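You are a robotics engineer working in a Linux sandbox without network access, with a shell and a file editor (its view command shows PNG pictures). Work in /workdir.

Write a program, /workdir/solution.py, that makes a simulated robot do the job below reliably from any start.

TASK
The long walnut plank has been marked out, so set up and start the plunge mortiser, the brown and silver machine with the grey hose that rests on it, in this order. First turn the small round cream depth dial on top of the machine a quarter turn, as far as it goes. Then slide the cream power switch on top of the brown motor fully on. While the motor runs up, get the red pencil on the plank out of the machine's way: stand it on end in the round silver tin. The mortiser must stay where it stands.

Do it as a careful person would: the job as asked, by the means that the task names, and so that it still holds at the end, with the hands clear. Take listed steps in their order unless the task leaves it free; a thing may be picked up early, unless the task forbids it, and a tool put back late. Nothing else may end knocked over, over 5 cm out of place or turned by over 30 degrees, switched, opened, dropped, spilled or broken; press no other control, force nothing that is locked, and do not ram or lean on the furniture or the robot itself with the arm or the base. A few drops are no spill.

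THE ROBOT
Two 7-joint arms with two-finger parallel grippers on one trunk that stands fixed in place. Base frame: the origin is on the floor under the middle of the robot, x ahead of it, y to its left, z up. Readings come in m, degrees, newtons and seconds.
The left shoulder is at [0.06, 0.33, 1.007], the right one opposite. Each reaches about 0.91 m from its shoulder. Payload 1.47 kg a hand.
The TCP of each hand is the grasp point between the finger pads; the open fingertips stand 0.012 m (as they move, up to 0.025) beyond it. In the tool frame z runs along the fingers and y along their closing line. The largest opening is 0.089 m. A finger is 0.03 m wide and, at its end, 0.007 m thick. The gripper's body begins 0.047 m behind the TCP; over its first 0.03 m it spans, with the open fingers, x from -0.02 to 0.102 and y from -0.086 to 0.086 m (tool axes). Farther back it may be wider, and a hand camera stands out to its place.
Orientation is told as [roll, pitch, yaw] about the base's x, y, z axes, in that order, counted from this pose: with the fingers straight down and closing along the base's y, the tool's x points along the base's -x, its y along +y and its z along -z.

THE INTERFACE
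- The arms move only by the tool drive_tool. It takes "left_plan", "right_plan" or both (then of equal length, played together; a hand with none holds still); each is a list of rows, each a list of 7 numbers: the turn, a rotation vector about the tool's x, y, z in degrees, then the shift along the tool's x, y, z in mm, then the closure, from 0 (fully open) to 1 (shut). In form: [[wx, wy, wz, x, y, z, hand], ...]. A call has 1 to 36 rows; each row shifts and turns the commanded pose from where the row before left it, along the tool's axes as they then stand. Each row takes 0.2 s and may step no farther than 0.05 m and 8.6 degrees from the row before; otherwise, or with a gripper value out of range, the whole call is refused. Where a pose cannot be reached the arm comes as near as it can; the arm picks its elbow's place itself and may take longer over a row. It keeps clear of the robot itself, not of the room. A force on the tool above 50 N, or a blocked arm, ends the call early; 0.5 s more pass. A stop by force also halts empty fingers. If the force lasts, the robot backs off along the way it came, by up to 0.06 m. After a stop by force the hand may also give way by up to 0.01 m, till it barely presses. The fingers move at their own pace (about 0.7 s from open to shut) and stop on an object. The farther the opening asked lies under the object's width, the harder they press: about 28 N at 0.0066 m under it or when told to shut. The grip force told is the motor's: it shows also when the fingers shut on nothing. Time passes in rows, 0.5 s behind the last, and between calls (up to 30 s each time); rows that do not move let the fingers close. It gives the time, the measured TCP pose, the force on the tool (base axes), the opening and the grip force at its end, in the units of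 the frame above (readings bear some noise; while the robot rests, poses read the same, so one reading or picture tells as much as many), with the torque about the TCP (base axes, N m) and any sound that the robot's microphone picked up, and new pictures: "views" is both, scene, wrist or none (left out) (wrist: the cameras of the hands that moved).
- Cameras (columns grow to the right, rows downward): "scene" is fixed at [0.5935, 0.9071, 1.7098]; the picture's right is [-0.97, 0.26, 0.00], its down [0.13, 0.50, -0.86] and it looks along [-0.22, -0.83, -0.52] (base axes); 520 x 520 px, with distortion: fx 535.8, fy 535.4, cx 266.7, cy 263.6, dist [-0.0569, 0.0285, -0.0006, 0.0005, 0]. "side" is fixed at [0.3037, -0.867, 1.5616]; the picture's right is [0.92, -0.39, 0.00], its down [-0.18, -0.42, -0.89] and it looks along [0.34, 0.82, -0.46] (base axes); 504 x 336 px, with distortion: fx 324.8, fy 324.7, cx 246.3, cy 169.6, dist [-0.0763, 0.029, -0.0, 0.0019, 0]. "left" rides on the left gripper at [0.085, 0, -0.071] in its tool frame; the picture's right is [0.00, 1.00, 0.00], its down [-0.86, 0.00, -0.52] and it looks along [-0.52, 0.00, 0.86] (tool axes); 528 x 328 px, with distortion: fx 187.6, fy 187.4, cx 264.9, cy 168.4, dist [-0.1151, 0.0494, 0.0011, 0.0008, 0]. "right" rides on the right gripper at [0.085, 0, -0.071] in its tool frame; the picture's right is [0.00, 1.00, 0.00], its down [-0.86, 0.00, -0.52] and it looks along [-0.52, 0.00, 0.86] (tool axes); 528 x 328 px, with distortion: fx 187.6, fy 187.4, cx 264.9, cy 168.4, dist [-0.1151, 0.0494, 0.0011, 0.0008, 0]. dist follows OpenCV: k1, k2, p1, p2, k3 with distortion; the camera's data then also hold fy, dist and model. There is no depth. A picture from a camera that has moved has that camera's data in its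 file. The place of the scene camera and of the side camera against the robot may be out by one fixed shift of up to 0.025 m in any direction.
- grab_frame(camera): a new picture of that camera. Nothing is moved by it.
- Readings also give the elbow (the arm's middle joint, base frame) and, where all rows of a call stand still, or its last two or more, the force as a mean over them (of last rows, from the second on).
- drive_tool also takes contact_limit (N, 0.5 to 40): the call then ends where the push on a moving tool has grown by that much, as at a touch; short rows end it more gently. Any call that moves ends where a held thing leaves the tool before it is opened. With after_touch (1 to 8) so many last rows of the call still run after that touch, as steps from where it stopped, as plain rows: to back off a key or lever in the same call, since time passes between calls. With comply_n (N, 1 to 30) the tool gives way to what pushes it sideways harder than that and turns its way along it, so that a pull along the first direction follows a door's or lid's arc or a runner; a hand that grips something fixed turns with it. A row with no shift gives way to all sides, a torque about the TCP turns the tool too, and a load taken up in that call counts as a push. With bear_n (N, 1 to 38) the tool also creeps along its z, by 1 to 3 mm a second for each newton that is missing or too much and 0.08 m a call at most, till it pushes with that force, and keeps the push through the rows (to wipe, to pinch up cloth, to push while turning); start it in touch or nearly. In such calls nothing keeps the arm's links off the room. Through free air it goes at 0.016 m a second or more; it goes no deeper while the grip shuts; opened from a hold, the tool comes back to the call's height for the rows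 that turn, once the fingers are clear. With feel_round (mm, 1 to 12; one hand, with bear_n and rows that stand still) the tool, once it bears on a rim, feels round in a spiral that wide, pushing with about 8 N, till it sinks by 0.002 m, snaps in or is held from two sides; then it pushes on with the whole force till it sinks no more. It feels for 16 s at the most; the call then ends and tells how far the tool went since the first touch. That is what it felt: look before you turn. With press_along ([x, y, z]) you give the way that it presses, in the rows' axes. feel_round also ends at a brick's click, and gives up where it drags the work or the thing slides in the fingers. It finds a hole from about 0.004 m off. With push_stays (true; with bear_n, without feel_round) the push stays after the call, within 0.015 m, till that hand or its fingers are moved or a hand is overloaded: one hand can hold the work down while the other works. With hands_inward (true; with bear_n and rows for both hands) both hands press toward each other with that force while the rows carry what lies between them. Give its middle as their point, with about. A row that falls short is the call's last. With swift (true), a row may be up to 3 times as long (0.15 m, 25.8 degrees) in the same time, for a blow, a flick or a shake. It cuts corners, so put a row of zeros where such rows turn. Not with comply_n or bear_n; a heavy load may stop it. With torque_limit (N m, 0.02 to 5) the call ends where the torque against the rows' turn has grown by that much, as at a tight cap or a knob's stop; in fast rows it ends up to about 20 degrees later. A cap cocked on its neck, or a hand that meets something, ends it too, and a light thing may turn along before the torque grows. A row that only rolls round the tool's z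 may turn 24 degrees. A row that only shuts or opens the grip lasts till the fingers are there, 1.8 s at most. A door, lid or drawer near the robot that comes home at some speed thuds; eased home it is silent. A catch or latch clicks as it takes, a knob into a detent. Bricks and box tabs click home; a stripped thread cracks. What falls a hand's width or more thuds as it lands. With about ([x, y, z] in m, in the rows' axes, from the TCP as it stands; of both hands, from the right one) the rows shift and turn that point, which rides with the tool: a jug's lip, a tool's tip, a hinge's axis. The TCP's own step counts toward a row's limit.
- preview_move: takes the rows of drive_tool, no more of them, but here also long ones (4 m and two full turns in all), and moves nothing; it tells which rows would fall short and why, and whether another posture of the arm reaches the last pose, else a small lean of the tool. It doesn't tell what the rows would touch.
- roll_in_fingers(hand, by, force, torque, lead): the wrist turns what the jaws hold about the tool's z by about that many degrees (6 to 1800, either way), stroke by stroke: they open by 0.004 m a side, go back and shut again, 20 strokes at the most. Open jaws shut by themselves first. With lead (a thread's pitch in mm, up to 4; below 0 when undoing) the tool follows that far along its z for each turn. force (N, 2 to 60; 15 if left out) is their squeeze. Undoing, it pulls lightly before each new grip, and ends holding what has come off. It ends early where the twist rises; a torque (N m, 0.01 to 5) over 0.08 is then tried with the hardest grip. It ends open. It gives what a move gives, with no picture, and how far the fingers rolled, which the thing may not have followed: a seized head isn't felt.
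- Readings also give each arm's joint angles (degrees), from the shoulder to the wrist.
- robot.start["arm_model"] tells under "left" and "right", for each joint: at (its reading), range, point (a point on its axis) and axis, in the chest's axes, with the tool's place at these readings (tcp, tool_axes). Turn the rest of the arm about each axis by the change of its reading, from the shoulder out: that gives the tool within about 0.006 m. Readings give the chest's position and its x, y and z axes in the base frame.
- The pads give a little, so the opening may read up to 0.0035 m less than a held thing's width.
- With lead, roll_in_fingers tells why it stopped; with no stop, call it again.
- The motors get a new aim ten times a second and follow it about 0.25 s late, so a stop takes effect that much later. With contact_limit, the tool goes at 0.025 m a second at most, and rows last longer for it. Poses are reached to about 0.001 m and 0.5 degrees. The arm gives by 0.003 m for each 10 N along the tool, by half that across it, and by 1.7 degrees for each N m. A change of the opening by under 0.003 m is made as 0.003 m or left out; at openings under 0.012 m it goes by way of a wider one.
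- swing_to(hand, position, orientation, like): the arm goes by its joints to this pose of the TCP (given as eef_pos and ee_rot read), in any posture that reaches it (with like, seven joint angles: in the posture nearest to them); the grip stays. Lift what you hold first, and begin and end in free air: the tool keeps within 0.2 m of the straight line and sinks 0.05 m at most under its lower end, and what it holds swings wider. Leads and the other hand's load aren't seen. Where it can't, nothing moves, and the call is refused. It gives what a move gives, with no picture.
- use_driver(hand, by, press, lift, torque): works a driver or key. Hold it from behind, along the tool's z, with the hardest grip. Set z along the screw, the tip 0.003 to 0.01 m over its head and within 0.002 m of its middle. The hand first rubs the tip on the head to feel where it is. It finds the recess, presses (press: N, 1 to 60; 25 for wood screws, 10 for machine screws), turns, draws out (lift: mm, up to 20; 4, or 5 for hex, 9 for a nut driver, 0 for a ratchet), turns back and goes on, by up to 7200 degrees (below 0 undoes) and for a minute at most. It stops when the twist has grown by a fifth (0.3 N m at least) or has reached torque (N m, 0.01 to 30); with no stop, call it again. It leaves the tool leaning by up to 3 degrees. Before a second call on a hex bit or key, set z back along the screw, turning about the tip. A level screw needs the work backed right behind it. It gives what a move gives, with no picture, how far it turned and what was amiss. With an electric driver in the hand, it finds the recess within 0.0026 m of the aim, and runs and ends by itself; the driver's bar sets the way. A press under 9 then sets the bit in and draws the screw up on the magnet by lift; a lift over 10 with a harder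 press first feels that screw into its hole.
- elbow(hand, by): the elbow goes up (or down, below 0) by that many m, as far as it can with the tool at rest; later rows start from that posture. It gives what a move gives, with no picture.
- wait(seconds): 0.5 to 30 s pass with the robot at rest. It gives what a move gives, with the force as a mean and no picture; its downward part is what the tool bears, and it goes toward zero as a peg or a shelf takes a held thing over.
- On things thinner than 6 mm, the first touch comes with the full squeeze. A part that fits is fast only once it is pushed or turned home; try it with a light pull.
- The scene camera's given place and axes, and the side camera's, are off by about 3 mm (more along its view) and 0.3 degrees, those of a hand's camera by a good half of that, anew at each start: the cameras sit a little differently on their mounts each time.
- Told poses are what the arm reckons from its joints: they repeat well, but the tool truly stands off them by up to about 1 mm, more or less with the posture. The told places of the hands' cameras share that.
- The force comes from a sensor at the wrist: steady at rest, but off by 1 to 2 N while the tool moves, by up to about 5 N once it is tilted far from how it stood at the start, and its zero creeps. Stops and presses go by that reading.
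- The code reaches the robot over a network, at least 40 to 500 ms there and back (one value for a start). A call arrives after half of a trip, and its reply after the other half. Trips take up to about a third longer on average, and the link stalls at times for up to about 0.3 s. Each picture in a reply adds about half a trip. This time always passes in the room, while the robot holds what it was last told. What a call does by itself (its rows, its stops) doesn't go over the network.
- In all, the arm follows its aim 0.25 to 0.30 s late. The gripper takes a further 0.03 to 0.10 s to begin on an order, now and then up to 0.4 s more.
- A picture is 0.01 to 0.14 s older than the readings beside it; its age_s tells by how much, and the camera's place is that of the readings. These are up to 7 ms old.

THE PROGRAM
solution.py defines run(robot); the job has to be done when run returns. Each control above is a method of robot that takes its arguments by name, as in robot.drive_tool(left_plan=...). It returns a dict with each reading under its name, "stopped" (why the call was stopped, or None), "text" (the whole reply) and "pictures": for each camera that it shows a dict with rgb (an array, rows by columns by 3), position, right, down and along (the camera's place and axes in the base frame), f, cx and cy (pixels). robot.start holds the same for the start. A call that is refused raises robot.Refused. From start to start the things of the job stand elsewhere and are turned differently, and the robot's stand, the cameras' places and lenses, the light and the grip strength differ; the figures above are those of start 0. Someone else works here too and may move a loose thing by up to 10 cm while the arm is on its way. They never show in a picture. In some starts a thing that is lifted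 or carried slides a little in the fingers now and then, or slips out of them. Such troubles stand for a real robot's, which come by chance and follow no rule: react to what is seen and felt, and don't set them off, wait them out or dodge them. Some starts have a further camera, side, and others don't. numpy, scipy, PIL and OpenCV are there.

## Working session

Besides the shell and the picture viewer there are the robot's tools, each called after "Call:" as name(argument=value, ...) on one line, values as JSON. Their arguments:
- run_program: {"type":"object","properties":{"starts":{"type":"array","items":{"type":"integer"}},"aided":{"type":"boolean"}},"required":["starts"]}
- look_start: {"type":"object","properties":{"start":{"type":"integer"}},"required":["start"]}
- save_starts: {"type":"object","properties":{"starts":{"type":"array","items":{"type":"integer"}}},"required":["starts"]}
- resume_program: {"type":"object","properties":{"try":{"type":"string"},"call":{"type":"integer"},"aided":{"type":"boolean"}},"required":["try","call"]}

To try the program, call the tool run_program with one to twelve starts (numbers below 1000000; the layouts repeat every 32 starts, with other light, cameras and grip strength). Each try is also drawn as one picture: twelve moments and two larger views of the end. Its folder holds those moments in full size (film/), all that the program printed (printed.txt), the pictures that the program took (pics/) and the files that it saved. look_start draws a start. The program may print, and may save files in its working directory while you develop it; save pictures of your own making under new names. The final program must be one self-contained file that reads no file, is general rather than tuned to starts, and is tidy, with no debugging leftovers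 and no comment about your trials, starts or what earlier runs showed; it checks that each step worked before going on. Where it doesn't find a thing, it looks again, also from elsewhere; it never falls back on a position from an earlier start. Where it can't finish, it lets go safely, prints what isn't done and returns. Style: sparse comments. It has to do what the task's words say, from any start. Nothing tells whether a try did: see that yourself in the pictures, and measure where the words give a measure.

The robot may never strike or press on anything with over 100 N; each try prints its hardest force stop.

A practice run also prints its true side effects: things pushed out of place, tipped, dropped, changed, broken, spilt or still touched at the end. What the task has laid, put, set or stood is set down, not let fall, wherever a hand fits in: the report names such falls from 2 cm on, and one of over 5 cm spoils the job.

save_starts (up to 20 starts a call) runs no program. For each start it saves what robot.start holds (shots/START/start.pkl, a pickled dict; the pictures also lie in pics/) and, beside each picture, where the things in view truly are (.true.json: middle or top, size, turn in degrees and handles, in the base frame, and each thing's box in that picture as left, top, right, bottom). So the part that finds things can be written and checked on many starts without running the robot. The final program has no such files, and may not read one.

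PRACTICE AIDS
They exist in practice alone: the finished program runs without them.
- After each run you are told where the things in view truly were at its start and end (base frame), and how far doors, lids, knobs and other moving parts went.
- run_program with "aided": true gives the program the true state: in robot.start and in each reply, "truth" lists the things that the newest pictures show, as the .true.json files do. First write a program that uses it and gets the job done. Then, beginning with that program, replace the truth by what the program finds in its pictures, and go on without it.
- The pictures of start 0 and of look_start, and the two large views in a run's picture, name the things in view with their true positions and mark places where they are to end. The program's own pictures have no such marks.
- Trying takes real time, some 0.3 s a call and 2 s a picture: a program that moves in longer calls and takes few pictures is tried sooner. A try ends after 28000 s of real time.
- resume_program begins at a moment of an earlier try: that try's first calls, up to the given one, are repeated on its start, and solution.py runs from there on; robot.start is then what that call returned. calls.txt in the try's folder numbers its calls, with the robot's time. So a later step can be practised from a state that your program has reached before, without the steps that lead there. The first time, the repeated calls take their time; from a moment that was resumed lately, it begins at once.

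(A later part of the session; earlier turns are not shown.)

```bash
cd /workdir && cat src/e_job.py
```

```text
# ---------------------------------------------------------------- the job

class Job:
    def __init__(self, robot):
        self.robot = robot
        self.arms = [Arm(robot, "left"), Arm(robot, "right")]
        self.arm = self.bench = self.held = None
        self.fresh_grips = 0
        self.bar_at_start = self.slider_off = None

    def use(self, arm):
        """Make this the working arm, with the other one out of its way."""
        if self.arm not in (None, arm):
            self.arm.travel(self.bench, *self.arm.rest_pose())
        for each in self.arms:
            each.unfold()
        self.arm = arm
        return arm

    def nearest(self, point):
        return min(self.arms, key=lambda arm: np.linalg.norm(point - arm.shoulder))

    # The mortiser

    def mortiser_guesses(self):
        for camera in ("scene", "side"):
            if camera in self.robot.start["pictures"]:
                yield from find_mortiser(View(self.robot.start["pictures"][camera]))
        for spot in ((0.62, 0.2), (0.62, -0.15), (0.5, -0.5), (0.5, 0.55)):
            point = np.array([*spot, SEARCH_HEIGHT])
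            arm = self.use(self.nearest(point))
            self.bench = Bench(Frame(point, 0.0))
            yield from find_mortiser(arm.look_down(self.bench, point, 0.32, bearing(point - arm.shoulder)))

    def locate_mortiser(self):
        for guess in self.mortiser_guesses():
            # The dial is turned best by an arm that reaches along the machine.
            arm = self.use(min(self.arms, key=lambda a: np.linalg.norm(guess.origin - a.shoulder)
                               + 0.0005 * abs(wrap(bearing(guess.origin - a.shoulder) - guess.yaw))))
            self.bench = Bench(guess)
            closer = find_mortiser(arm.look_down(self.bench, guess.origin, 0.25, guess.yaw))
            if closer and self.measure_mortiser(closer[0]):
                return
        raise Failed("the mortiser was not found")

    def measure_mortiser(self, machine):
        """Pictures with the hand rolled three ways give the controls' place and the camera's own offset."""
        arm, sightings = self.arm, []
        self.bench = Bench(machine)
        middle = machine.to_base([-0.015, 0, 0])
        for roll in (-45, 45, 0):
            view = arm.look_down(self.bench, middle, 0.17, bearing(middle - arm.shoulder) + roll)
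            controls = find_controls(view, machine)
            if controls:
                sightings.append((arm.measured[1], controls))
        if len(sightings) < 2:
            return False
        self.bench.machine = fit_mortiser(sightings, machine.origin[2])[0]
        height = self.feel_height()
        if height is None:
            return False
        self.bench.machine, offset, self.slider_off = fit_mortiser(sightings, height)
        arm.camera_offset = arm.camera_offset + offset
        self.bar_at_start = self.bench.machine.yaw + wrap(sightings[-1][1].bar_yaw - self.bench.machine.yaw, 180)
        return True

    def feel_height(self):
        """The height of the dial's bar, by a touch with shut fingers; or None."""
        arm, machine = self.arm, self.bench.machine
        axes = self.fork_axes(machine.origin, machine.yaw)
        self.come_down(machine.origin, axes, 0.0, 0.018)
        felt = arm.touch(-0.045 * UP)
        height = arm.tip[2] - 0.014 * abs(axes[2, 0]) - 0.004 * abs(axes[2, 1])
        self.lift_fork()
        return height if felt else None

    def read_controls(self):
        """How far the dial is turned (degrees) and the switch is slid (m)."""
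        machine = self.bench.machine
        for height, roll in ((0.17, 0), (0.2, 30), (0.2, -30)):
            view = self.arm.look_down(self.bench, machine.to_base([-0.015, 0, 0]), height, machine.yaw + roll)
            controls = find_controls(view, machine)
            if controls:
                switch = view.on_level(controls.switch, machine.origin[2] - SWITCH_BELOW_BAR)
                return (45 + wrap(controls.bar_yaw - machine.yaw - 45, 180),
                        self.slider_off - (controls.dial - switch) @ heading(machine.yaw))
        raise Failed("the mortiser's controls are not in sight")

    def fork_axes(self, point, yaw):
        return within_reach(self.arm.shoulder, point + 0.008 * UP, tool_axes(yaw))

    def come_down(self, point, axes, opening, above):
        arm = self.arm
        arm.travel(self.bench, point + 0.03 * UP, axes)
        arm.grip(opening)
        arm.follow([(point + above * UP, within_reach(arm.shoulder, point + above * UP, axes))], step=0.008)

    def lower_fork(self, point, axes, opening, floor):
        """Bring the fingers down astride a bar until they feel what it stands on; tells whether they did."""
        arm = self.arm
        self.come_down(point, axes, opening, 0.003 + finger_drop(axes, opening))
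        felt = arm.touch((floor - 0.008 - arm.tip[2]) * UP)
        depth = arm.tip[2]
        arm.follow([(np.array([*point[:2], depth + 0.0012]), axes)])
        return felt and depth < floor + 0.006

    def lift_fork(self):
        arm = self.arm
        tip = arm.tip + 0.02 * UP
        arm.follow([(tip, within_reach(arm.shoulder, tip, arm.axes))], step=0.005, rest=0)

    def turn_dial(self):
        arm, machine = self.arm, self.bench.machine
        turned = self.bar_at_start - machine.yaw
        for opening in (0.014, 0.015, 0.013):
            axes = self.fork_axes(machine.origin, machine.yaw + turned)
            floor = machine.origin[2] - BAR_HEIGHT + 0.015 * np.linalg.norm(axes[:2, 2])
            at_stop = self.lower_fork(machine.origin, axes, opening, floor) and self.twist_to_stop(turned)
            self.lift_fork()
            turned, _ = self.read_controls()
            if turned > (86 if at_stop else 88.5):
                return
        raise Failed(f"the dial stands at {turned:.0f} degrees")

    def twist_to_stop(self, turned):
        """Roll the fingers on until the dial clicks home or resists; tells whether it did."""
        arm, tip, axes = self.arm, self.arm.tip, self.arm.axes
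        force, torque, arm.clicked = arm.force, arm.torque, False

        def roll_to(angle):
            pose = tip, axes @ turn(UP, turned - angle)
            return arm.follow([pose], angle=4.0, contact_limit=7.0, torque_limit=0.3)

        for angle in [a for a in (45, 80, 85, *np.arange(88, 121, 2)) if a > turned]:
            home = arm.clicked
            stopped = roll_to(angle)
            resists = np.linalg.norm((arm.force - force)[:2]) > 3.2 or torque[2] - arm.torque[2] > 0.045
            if angle > 85 and (home or resists) or stopped:
                break
        roll_to(angle - 8)
        return angle > 85 and (arm.clicked or resists)

    def slide_switch(self):
        arm, machine, slid = self.arm, self.bench.machine, 0.0
        forward = heading(machine.yaw)
        for opening in (0.016, 0.018, 0.016):
            ridge = machine.to_base([slid + RIDGE_AHEAD - SWITCH_BEHIND_DIAL, 0, -0.003])
            yaw = machine.yaw + 90 * np.sign(wrap(bearing(ridge - arm.shoulder) - machine.yaw))
            axes = self.fork_axes(ridge + (SWITCH_TRAVEL - slid) * forward, yaw)
            floor = machine.origin[2] - PLATE_BELOW_BAR + finger_drop(axes, opening)
            at_stop = self.lower_fork(ridge, axes, opening, floor) and self.push_to_stop(forward, SWITCH_TRAVEL - slid)
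            self.lift_fork()
            turned, slid = self.read_controls()
            if turned < 86:
                raise Failed("the dial has turned back")
            if slid > SWITCH_TRAVEL - (0.002 if at_stop else 0.0007):
                return
        raise Failed(f"the switch is slid by {1000 * slid:.0f} mm only")

    def push_to_stop(self, forward, distance):
        """Push on until the switch clicks home or resists; tells whether it did."""
        arm, tip, force, arm.clicked = self.arm, self.arm.tip, self.arm.force, False
        for reach in np.arange(distance, distance + 0.0105, 0.001):
            home = arm.clicked
            stopped = arm.follow([(tip + reach * forward, arm.axes)], step=0.001, contact_limit=7.0)
            resists = (force - arm.force) @ forward > 4.0
            if home or resists or stopped:
                break
        arm.shift(-0.004 * forward, step=0.001, rest=0)
        return arm.clicked or resists

    # The pencil

    def look_at_plank(self, point, height):
        machine = self.bench.machine
        spot = point - 0.035 * heading(machine.yaw)
        spot[2] = self.bench.plank
        return self.arm.look_down(self.bench, spot, height, machine.yaw)

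    def survey(self):
        """Look along the plank from one place after another; gives the pencil and notes the tin."""
        machine, pencil, tin = self.bench.machine, None, None
        for aside, y in itertools.product((0.0, -0.09), (-0.36, -0.52, -0.22, -0.68, 0.25)):
            spot = machine.to_base([PLANK_MIDDLE + aside, y, 0])
            self.use(self.nearest(spot))
            views = [self.look_at_plank(spot, 0.40)]
            glimpse = None if pencil else find_pencil(views[0], machine)
            if glimpse:
                views.append(self.look_at_plank(glimpse.middle, 0.31))
                pencil = confirm_pencil(views[1], glimpse, 0.04)
            for view in views:
                tin = find_tin(view, machine) if tin is None else tin
            if pencil and tin is not None:
                self.bench.tin = tin
                return pencil
        raise Failed(f"the {'tin' if pencil else 'pencil'} was not found")

    def stow_pencil(self):
        failures = Counter()
        for _ in range(20):
            pencil = self.survey()
            plan = plan_transfer(self.bench, self.arms, pencil, failures)
            if plan is None:
                raise Failed("the pencil lies out of reach")
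            self.use(plan.arm)
            try:
                ready = self.pick(pencil, plan.grasp) and plan.direct and self.bring_to_tin()
                released = ready and self.lower_into_tin()
            except Failed:
                released = False
            slipped = self.held and not self.arm.holds_pencil()
            failures[plan.arm.side, plan.grasp.kind] += 0.3 if slipped else 1.0
            self.put_down()
            if released and self.stands():
                return
        raise Failed("the pencil did not stay in the hand or the tin")

    def pick(self, pencil, grasp):
        """Take the pencil; tells whether it is in the hand."""
        arm = self.arm
        arm.grip(PICK_OPENING)
        arm.travel(self.bench, grasp.tip + 0.04 * UP, grasp.axes)
        seen = confirm_pencil(arm.picture(), pencil, 0.02)
        if seen is None:
            return False
        across = np.cross(UP, seen.along)
        tip = grasp.tip + across * (across @ (seen.middle - grasp.tip))
        arm.follow([(tip + 0.03 * UP, grasp.axes), (tip + 0.014 * UP, grasp.axes)], step=0.005, contact_limit=6.0)
        if arm.tip[2] < tip[2] + 0.016:
            arm.touch(-0.022 * UP, 2.5)
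        sunk = tip[2] - arm.measured[0][2]
        if sunk < -0.006 or confirm_pencil(arm.picture(), seen, 0.03) is None:
            arm.shift(0.02 * UP)
            return False
        self.pinch()
        if arm.holds_pencil():
            self.held = replace(grasp, hold=Hold(grasp.hold.end + sunk * grasp.axes[2], grasp.hold.along))
            arm.shift(0.015 * UP, step=0.005)
        return arm.holds_pencil()

    def pinch(self):
        """Shut the fingers by stages, so that a slanted pair can follow the wood down as it closes."""
        arm = self.arm
        base = arm.tip - (finger_drop(arm.axes, arm.opening) + 0.0006) * UP
        for opening in (0.024, 0.018, 0.013, 0.0):
            arm.opening = opening
            arm.follow([(base + finger_drop(arm.axes, max(opening - 0.005, 0.008)) * UP, arm.axes)], rest=1)
        arm.follow([], rest=2)

    def bring_to_tin(self):
        """Carry the pencil low to the tin and make sure of both; tells whether they are ready."""
        arm, bench, hold = self.arm, self.bench, self.held.hold
        for _ in range(3):
            way_in = insertion(bench, arm.shoulder, hold)
            stop = beside_tin(bench, arm.shoulder, (arm.tip, arm.axes), way_in, hold)
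            arm.travel(bench, stop, way_in.axes, hold)
            if not arm.holds_pencil():
                return False
            view = arm.picture()
            score, tin = fit_tin(view, bench.tin, 0.01)
            if score > 0.4:
                bench.tin = tin
                return self.correct_hold(view)
            tin = find_tin(view, bench.machine)
            if tin is None:
                return False
            bench.tin = tin
        return False

    def correct_hold(self, view):
        """Allow for a slide in the fingers; False where the pencil is better taken afresh."""
        swing = find_swing(view, *self.arm.measured, self.held.hold)
        if (swing is None or abs(swing) > 6) and self.fresh_grips < 2:
            self.fresh_grips += 1
            return False
        if swing and abs(swing) > 4:
            self.held.hold = self.held.hold.swung(swing)
        return True

    def lower_into_tin(self):
        """Tells whether the pencil has left the hand; if it swings or meets the rim, it is kept."""
        arm, hold = self.arm, self.held.hold
        way_in = insertion(self.bench, arm.shoulder, hold)
        if np.isinf(way_in.cost):
            return False
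        above = way_in.tip - 0.11 * way_in.down
        arm.travel(self.bench, above, way_in.axes, hold, land=True)
        if arm.holds_pencil() and abs(find_swing(arm.picture(), *arm.measured, hold) or 0.0) > 6:
            return False
        if arm.holds_pencil() and not arm.touch(0.09 * way_in.down, 3.0, 0.005):
            arm.touch(0.04 * way_in.down, 2.5)
        if arm.holds_pencil() and (way_in.tip - arm.tip) @ way_in.down > 0.04:
            arm.follow([(above, way_in.axes)], step=0.01)
            return False
        arm.grip(0.024)
        self.held = None
        back = arm.tip - 0.08 * arm.axes[:, 2]
        arm.follow([(back, arm.axes), (back + 0.04 * UP, arm.axes)], step=0.01)
        return True

    def put_down(self):
        """Lay the pencil on the plank if it is still in the hand."""
        arm, held, self.held = self.arm, self.held, None
        if held and arm.holds_pencil():
            pose = resting_pose(self.bench, self.arms, arm.shoulder, held) or (held.tip, held.axes)
            arm.travel(self.bench, pose[0] + 0.015 * UP, pose[1], held.hold, land=True)
            arm.touch(-0.025 * UP, 2.5)
        if arm.opening == 0:
            arm.grip(0.02)
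            arm.shift(0.02 * UP, step=0.01)

    def stands(self):
        views = []
        for aside in ((0, 0.13), (0, -0.13), (-0.1, 0), (0.06, 0.06)):
            spot = self.bench.tin + turn(UP, self.bench.machine.yaw)[:, :2] @ aside
            views.append(self.look_at_plank(spot, 0.40))
            if len(views) > 1 and standing_score(views, self.bench.tin) > 0.1:
                return True
        return False

    def finish(self):
        """Empty hands, clear of everything."""
        if self.arm:
            self.put_down()
            self.arm.travel(self.bench, *self.arm.rest_pose())


def run(robot):
    job = Job(robot)
    steps = [("turning the depth dial", job.turn_dial),
             ("sliding the power switch on", job.slide_switch),
             ("standing the pencil in the tin", job.stow_pencil)]
    try:
        job.locate_mortiser()
        while steps:
            steps[0][1]()
            steps.pop(0)
    except (Failed, robot.Refused) as error:
        print(f"Not done: {', '.join(name for name, _ in steps)} ({error}).")
    try:
        job.finish()
    except (Failed, robot.Refused) as error:
        print(f"Not done: drawing the hands back ({error}).")
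```

```bash
cd /workdir && cat src/a_head.py src/c_plan.py
```

```text
"""Turn the mortiser's depth dial, slide its switch on, and stand the pencil in the tin."""
import itertools
from collections import Counter
from dataclasses import dataclass, replace

import cv2
import numpy as np
from scipy.spatial.transform import Rotation

UP = np.array([0.0, 0.0, 1.0])

# The hand, in tool axes (m).
TOOL_DOWN = np.diag([-1.0, 1.0, -1.0])
ACROSS_FINGERS = np.array([0.0, 1.0, 0.0])
FULL_OPENING = 0.0888
TIP = 0.0247
PICK_OPENING = 0.032
FINGER_HALF_WIDTH = 0.015
FINGER_THICKNESS = 0.007
CAMERA_AT = np.array([0.085, 0.0, -0.071])
CAMERA_SLANT = 31.0
UPPER_ARM = 0.298
FOREARM = 0.351
FOREARM_KINK = 12.7
FLANGE_LENGTH = 0.247
WRIST_OFFSET = 0.076
ARM_STRETCH = 0.638

# The things (m). The mortiser's frame: origin on top of the dial's bar, x the way the switch slides.
SEARCH_HEIGHT = 1.075
DIAL_ABOVE_PLANK = 0.127
BAR_HEIGHT = 0.0105
SWITCH_BEHIND_DIAL = 0.046
SWITCH_TRAVEL = 0.014
RIDGE_AHEAD = 0.004
PLATE_BELOW_BAR = 0.010
SWITCH_BELOW_BAR = 0.007
PLANK_MIDDLE = 0.046
PLANK_HALF_WIDTH = 0.098
PLANK_THICKNESS = 0.049
PENCIL_LENGTH = 0.172
PENCIL_RADIUS = 0.004
FERRULE = (-0.076, -0.062)
PAINT_END = 0.074
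TIN_RADIUS = 0.029
TIN_HEIGHT = 0.090
TIN_FLOOR = 0.004


class Failed(Exception):
    pass


# ---------------------------------------------------------------- geometry

def unit(v):
    return np.asarray(v, float) / np.linalg.norm(v)


def heading(degrees):
    a = np.radians(degrees)
    return np.stack([np.cos(a), np.sin(a), np.zeros_like(a)], -1)


def bearing(v):
    v = np.asarray(v)
    return np.degrees(np.arctan2(v[..., 1], v[..., 0]))


def wrap(degrees, period=360.0):
    return (degrees + period / 2) % period - period / 2


def turn(axis, degrees):
    """Rotation matrices about one axis or many, by one angle or many."""
    vectors = axis * np.asarray(degrees, float)[..., None]
    matrices = Rotation.from_rotvec(vectors.reshape(-1, 3), degrees=True).as_matrix()
    return matrices.reshape(*vectors.shape, 3)


def rotation_between(a, b):
    """Rotation vector (degrees, in a's axes) from orientation a to b."""
    return Rotation.from_matrix(a.T @ b).as_rotvec(degrees=True)


def tool_axes(yaw, tilt=0.0, toward=None):
    """Fingers down with the camera's side at `yaw`, then tilted to point toward the bearing `toward`."""
    toward = yaw if toward is None else toward
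    return turn(heading(toward - 90), tilt) @ turn(UP, yaw + 180) @ TOOL_DOWN


def finger_drop(axes, opening):
    """How far the lowest finger corner lies under the point midway between the fingertips."""
    return abs(axes[..., 2, 0]) * FINGER_HALF_WIDTH + abs(axes[..., 2, 1]) * (opening / 2 + FINGER_THICKNESS)


@dataclass
class Frame:
    origin: np.ndarray
    yaw: float

    def to_base(self, points):
        return np.asarray(points, float) @ turn(UP, self.yaw).T + self.origin

    def to_local(self, points):
        return (np.asarray(points, float) - self.origin) @ turn(UP, self.yaw)


# ---------------------------------------------------------------- planning

# Spheres (x, y, z, radius) round the hand, in tool axes from the TCP; the first four are the fingers.
HAND = np.array([(0, s * 0.014, z, 0.017) for s in (-1, 1) for z in (0.012, -0.015)]
                + [(0, s * y, z, r) for s in (-1, 1) for y, z, r in (
                    (0.028, -0.035, 0.017), (0.048, -0.046, 0.017), (0.028, -0.07, 0.030), (0.012, -0.115, 0.040))]
                + [(-0.043, 0, -0.095, 0.027), (0.09, 0, -0.075, 0.025), (0.06, 0, -0.1, 0.015)]
                + [(0, 0, z, 0.041) for z in (-0.16, -0.21, -0.255)])
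# Rounded blocks (x from, x to, y from, y to, top, radius) round the mortiser, in its frame.
MORTISER = np.array([(-0.28, 0.06, -0.02, 0.02, -0.030, 0.030),       # motor
                     (0.07, 0.12, -0.052, 0.052, 0.005, 0.012),       # bridge
                     (0.13, 0.24, -0.04, 0.04, -0.020, 0.020),        # fence and knob
                     (0.055, 0.055, -0.066, -0.066, -0.042, 0.009),   # fence lock
                     (-0.05, 0.04, -0.068, -0.068, -0.094, 0.019),    # dust nozzle
                     (-0.22, -0.05, -0.072, -0.072, -0.091, 0.023),   # hose cuff
                     (-0.27, -0.22, -0.06, 0.15, -0.015, 0.022),      # hose loop
                     (-0.20, 0.30, 0.15, 0.45, -0.050, 0.020)])       # hose run
DETOUR_COST = 20.0


@dataclass
class Bench:
    machine: Frame
    tin: np.ndarray = None

    @property
    def plank(self):
        return self.machine.origin[2] - DIAL_ABOVE_PLANK

    def headroom(self, points):
        """From each point to the plank or to the bench under it."""
        above = points[..., 2] - self.plank
        return np.minimum(np.hypot(past_edge(self.machine, points).clip(0), above.clip(0)), above + PLANK_THICKNESS)

    def distance(self, points):
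        """From each point to the mortiser or the tin."""
        x, y, z = np.moveaxis(self.machine.to_local(points)[..., None], -2, 0)
        x0, x1, y0, y1, top, radius = MORTISER.T
        outside = (x - x.clip(x0, x1)) ** 2 + (y - y.clip(y0, y1)) ** 2 + (z - top).clip(0) ** 2
        distance = (np.sqrt(outside) - radius).min(-1)
        if self.tin is not None:
            d = points - self.tin
            side = np.linalg.norm(d[..., :2], axis=-1) - TIN_RADIUS - 0.002
            distance = np.minimum(distance, np.hypot(side.clip(0), d[..., 2].clip(0)))
        return distance


def wrist_point(shoulder, tips, axes):
    z = axes[..., 2]
    flange = tips - (TIP + FLANGE_LENGTH) * z
    out = flange - shoulder
    across = out - (out * z).sum(-1, keepdims=True) * z
    return flange - WRIST_OFFSET * across / (np.linalg.norm(across, axis=-1, keepdims=True) + 1e-9)


def stretch(shoulder, tips, axes):
    return np.linalg.norm(wrist_point(shoulder, tips, axes) - shoulder, axis=-1)


def hand_clearance(bench, tips, axes):
    """Least room round the hand; the fingers are free to touch what lies under them."""
    centres = tips[..., None, :] + np.einsum("...ij,kj->...ki", axes, HAND[:, :3] - (0, 0, TIP))
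    over_plank = (centres[..., 4:, 2] - HAND[4:, 3]).min(-1) - bench.plank
    room = bench.headroom(centres) - HAND[:, 3]
    beside = np.minimum(room[..., 4:].min(-1), past_edge(bench.machine, tips))
    above = np.where(tips[..., 2] > bench.plank - 0.01, over_plank, beside)
    return np.minimum((bench.distance(centres) - HAND[:, 3]).min(-1), above)


def twist(axes):
    """The bearing of the camera's side once the tool's tilt is taken out."""
    x, z = axes[..., 0], axes[..., 2]
    level = x[..., :2] + z[..., :2] * (x[..., 2] / (1 - z[..., 2]))[..., None]
    return bearing(level)


def wrist_bend(wrist, axes):
    """Degrees by which the tool is bent down from the forearm and sideways; `wrist` counts from the shoulder."""
    reach = np.linalg.norm(wrist, axis=-1, keepdims=True)
    outward = heading(bearing(wrist))
    corner = np.arccos(((reach ** 2 + FOREARM ** 2 - UPPER_ARM ** 2) / (2 * reach * FOREARM)).clip(-1, 1))
    pitch = np.arcsin(wrist[..., 2:] / reach) - corner - np.radians(FOREARM_KINK)
    under = np.sin(pitch) * outward - np.cos(pitch) * UP
    return [np.degrees(np.arcsin((way * axes[..., 2]).sum(-1).clip(-1, 1))) for way in (under, np.cross(outward, UP))]


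def pose_cost(bench, shoulder, tips, axes):
    """Large where a pose is cramped, near a limit of the arm, or out of the question (inf)."""
    roll = abs(wrap(twist(axes) - bearing(tips - shoulder)))
    wrist = wrist_point(shoulder, tips, axes) - shoulder
    reach, inner = np.linalg.norm(wrist, axis=-1), np.linalg.norm(wrist[..., :2], axis=-1)
    down, sideways = wrist_bend(wrist, axes)
    clear = hand_clearance(bench, tips, axes)
    excess = np.array([(reach - 0.615) / 0.02, (0.33 - inner) / 0.08, (0.03 - clear) / 0.012, (roll - 120) / 30,
                       (24 - np.hypot(down.clip(0), sideways)) / 7, (5 - down) / 10])
    possible = (reach < ARM_STRETCH) & (inner > 0.18) & (clear > 0.008) & (roll < 160)
    return np.where(possible, (excess.clip(0) ** 2).sum(0), np.inf)


def cheapest(cost):
    return np.argsort(cost)[:np.isfinite(cost).sum()]


@dataclass
class Grasp:
    cost: float
    tip: np.ndarray
    axes: np.ndarray
    hold: Hold
    kind: tuple


def grasps(bench, shoulder, pencil):
    """Ways to take the pencil, cheapest first; the fingers lean toward its free end."""
    options = np.array(list(itertools.product((1, -1), (0.052, 0.040, 0), (0, 8, 15, 22, 29, 35, 42, 50, 58),
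                                              (0, 4, -4, 8, -8), (0, 12, -12, 24, -24), (0, 180))), float)
    way, offset, tilt, side, swivel, camera = options.T
    yaw = bearing(pencil.along) + 90 * (1 - way) + swivel
    free = heading(yaw)
    axes = turn(free, side) @ turn(heading(yaw - 90), tilt) @ turn(UP, yaw + camera + 180) @ TOOL_DOWN
    place = pencil.middle - (way * offset)[:, None] * pencil.along
    tips = place + np.outer(abs(axes[:, 2, 0]) * FINGER_HALF_WIDTH - PENCIL_RADIUS, UP)
    cost = np.maximum(pose_cost(bench, shoulder, tips, axes), pose_cost(bench, shoulder, tips + 0.02 * UP, axes))
    cost += (side / 4) ** 2 + (swivel / 10) ** 2 + ((tilt - 15) / 20) ** 2 + (offset == 0.040) + 6 * (camera == 0)
    # Closing at an angle swings the pencil round; it needs room for that and must stay off the plank's edge.
    middles = place + offset[:, None] * free
    sector = heading(yaw + np.outer((-0.5, 0.0, 0.4), swivel))
    swept = place + (offset + np.linspace(-0.09, 0.09, 10)[:, None])[:, None, :, None] * sector
    cramped = (bench.distance(swept).min((0, 1)) < 0.012) | (abs(past_edge(bench.machine, middles)) < 0.01)
    cost[(swivel != 0) & cramped] = np.inf
    for i in cheapest(cost):
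        hold = Hold(axes[i].T @ (middles[i] + PENCIL_LENGTH / 2 * free[i] - tips[i]), axes[i].T @ free[i])
        yield Grasp(cost[i], tips[i], axes[i], hold, (offset[i], tilt[i], camera[i]))


@dataclass
class Insertion:
    cost: float
    tip: np.ndarray
    axes: np.ndarray
    down: np.ndarray


def insertion(bench, shoulder, hold):
    """The cheapest pose with the pencil's free end on the tin's floor; its cost is inf if there is none."""
    toward, lean = np.array(list(itertools.product(np.arange(-180, 180, 10.0), (0.0, 6.0, 12.0)))).T
    level = unit(UP - hold.along * hold.along[2])
    in_tool = np.array([hold.along, level, np.cross(hold.along, level)])
    back = turn(heading(toward - 90), -lean)
    down, ahead = back @ -UP, np.einsum("nij,nj->ni", back, heading(toward))
    axes = np.stack([down, ahead, np.cross(down, ahead)], -1) @ in_tool
    foot = bench.tin - (TIN_HEIGHT - TIN_FLOOR) * UP + (down - down * UP) * 0.04
    tips = foot - axes @ hold.end
    cost = np.maximum(pose_cost(bench, shoulder, tips, axes), pose_cost(bench, shoulder, tips - 0.11 * down, axes))
    tilt = np.degrees(np.arccos(-axes[:, 2, 2]))
    cost += (wrap(toward - bearing(bench.tin - shoulder)) / 45) ** 2 + lean / 2 + ((tilt - 70) / 8).clip(0) ** 2
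    cost[tilt > 84] = np.inf
    i = cost.argmin()
    return Insertion(cost[i], tips[i], axes[i], down[i])


@dataclass
class Plan:
    """Who takes the pencil and how; if not `direct`, it is only put down again in a better place."""
    cost: float
    arm: object
    grasp: Grasp
    direct: bool


def plan_transfer(bench, arms, pencil, failures):
    """The easiest way to bring the pencil into the tin, or None."""
    best = None
    for arm in arms:
        known = {}
        for grasp in grasps(bench, arm.shoulder, pencil):
            if best and grasp.cost > best.cost:
                break
            if grasp.kind not in known:
                known[grasp.kind] = min(insertion(bench, arm.shoulder, grasp.hold).cost, DETOUR_COST)
            cost = grasp.cost + known[grasp.kind] + 2 * failures[arm.side, grasp.kind]
            if best is None or cost < best.cost:
                best = Plan(cost, arm, grasp, known[grasp.kind] < DETOUR_COST)
    return best


def resting_pose(bench, arms, shoulder, grasp):
    """A pose that lays the held pencil on the plank where it is easy to take again, or None."""
    height = PENCIL_RADIUS - DIAL_ABOVE_PLANK
    spots = grid(PLANK_MIDDLE + np.array([-0.03, 0, 0.03]), np.arange(-0.66, -0.15, 0.03), height)
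    middles, swing = (np.array(v) for v in zip(*itertools.product(
        bench.machine.to_base(spots.reshape(-1, 3)), (0, 25, -25, 50, -50))))
    axes, hold = turn(UP, swing) @ grasp.axes, grasp.hold
    tips = middles - axes @ (hold.end - PENCIL_LENGTH / 2 * hold.along)
    room = bench.distance(hold.points(tips, axes)).min(1)
    cost = np.maximum(pose_cost(bench, shoulder, tips, axes), pose_cost(bench, shoulder, tips + 0.03 * UP, axes))
    cost += ((0.08 - room) / 0.02).clip(0) ** 2 + (swing / 40) ** 2 + np.linalg.norm(tips - grasp.tip, axis=1) / 0.1
    cost[room < 0.035] = np.inf

    def total(i):
        plan = plan_transfer(bench, arms, Pencil(middles[i], axes[i] @ hold.along), Counter())
        return cost[i] + (plan.cost if plan else 2 * DETOUR_COST)

    return min(((total(i), tips[i], axes[i]) for i in cheapest(cost)[:12]), key=lambda c: c[0], default=(None,))[1:]


def within_reach(shoulder, tips, axes):
    """The axes, tilted outward about the fingertips as far as the arm's length demands."""
    hinge = heading(bearing(tips - shoulder) - 90)
    for _ in range(8):
        axes = turn(hinge, (stretch(shoulder, tips, axes) - ARM_STRETCH).clip(0, 0.04) / 0.0047) @ axes
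    return axes


def blend(shoulder, start, goal):
    """Poses from start to goal; the hand rolls the way round that the wrist allows."""
    ends = []
    for tip, axes in (start, goal):
        z = axes[:, 2]
        lean = np.degrees(np.arccos(np.clip(-z[2], -1, 1))) * heading(bearing(z))
        radial = bearing(tip - shoulder)
        ends.append(np.r_[tip, radial + wrap(twist(axes) - radial), lean])
    change = ends[1] - ends[0]
    count = int(max(np.linalg.norm(change[:3]) / 0.02, np.linalg.norm(change[3:]) / 5)) + 2
    way = np.linspace(*ends, count)
    hinges = np.cross(way[:, 4:], UP)
    return way[:, :3], turn(hinges, 1) @ turn(UP, way[:, 3] + 180) @ TOOL_DOWN


def route(bench, shoulder, start, goal, hold=None, margin=0.03):
    """Poses from above the start to above the goal that pass over whatever is in the way."""
    tips, axes = blend(shoulder, start, goal)
    steps = np.arange(len(tips))
    if hold:
        # A carried pencil stays over the middle of the plank.
        astray = bench.machine.to_local(hold.points(tips, axes)[:, 4])[:, 0] - PLANK_MIDDLE
        leeway = 0.012 * (np.minimum(steps, steps[::-1]) - 1).clip(0)
        tips -= np.outer(astray.clip(-leeway, leeway), heading(bench.machine.yaw))
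    raised = tips[:, None] + np.arange(0, 0.3, 0.005)[:, None] * UP
    leaned = within_reach(shoulder, raised, np.repeat(axes[:, None], raised.shape[1], 1))
    lowest = raised[..., 2] - finger_drop(leaned, 0.03)
    room = hand_clearance(bench, raised, leaned)
    if hold:
        points = hold.points(raised, leaned)
        room = np.minimum(room, bench.distance(points).min(-1) + 0.005)
        lowest = np.minimum(lowest, points[..., 2].min(-1) - PENCIL_RADIUS)
    free = (room > margin) & (lowest > bench.plank + 0.015)
    if not free.any(1).all():
        raise Failed("there is no free way for the hand")
    heights = raised[np.arange(len(tips)), free.argmax(1), 2]
    heights = (heights - 0.02 * (abs(steps[:, None] - steps) - 1).clip(0)).max(1)
    tips[:, 2] = np.minimum(np.maximum.accumulate(heights), np.maximum.accumulate(heights[::-1])[::-1])
    return list(zip(tips, within_reach(shoulder, tips, axes)))


def behind_fingers(points):
    """Whether the shut fingers hide points (tool axes, from the TCP) from the hand's camera."""
    rays = points - CAMERA_AT
    _, y, z = np.moveaxis(CAMERA_AT + rays * (FINGER_HALF_WIDTH - CAMERA_AT[0]) / rays[..., :1], -1, 0)
    return abs(y) < np.interp(z, (-0.05, -0.02, TIP, TIP + 0.005), (0.08, 0.026, 0.016, 0.0))


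def beside_tin(bench, shoulder, start, way_in, hold):
    """A fingertip place, reached by a low way, with the pencil upright and the tin in sight."""
    spokes = heading(np.arange(0, 360, 20.0))
    stops = way_in.tip + np.vstack([0.08 * spokes, 0.11 * spokes]) + 0.018 * UP
    cost = pose_cost(bench, shoulder, stops, np.broadcast_to(way_in.axes, (len(stops), 3, 3)))
    astray = bench.machine.to_local(hold.points(stops, way_in.axes)[:, 4])[:, 0] - PLANK_MIDDLE
    cost += (astray / np.where(astray < 0, 0.018, 0.03)) ** 2
    cost += (np.linalg.norm(stops - start[0], axis=1) + np.linalg.norm(stops - way_in.tip, axis=1)) / 0.04
    best = np.inf, None
    for i in cheapest(cost):
        if cost[i] < best[0]:
            tips, axes = map(np.array, zip(*route(bench, shoulder, start, (stops[i], way_in.axes), hold)))
            heights = hold.points(tips, axes)[..., 2].min(1) - bench.plank
            hidden = behind_fingers((bench.tin + TIN_RADIUS * spokes - tips[-1]) @ axes[-1] + (0, 0, TIP)).mean()
            total = cost[i] + (heights - 0.03).clip(0).sum() / 0.1 + (hidden / 0.1) ** 2
            best = min(best, (total, stops[i]), key=lambda b: b[0])
    if best[1] is None or np.isinf(way_in.cost):
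        raise Failed("the tin stands out of reach")
    return best[1]
```

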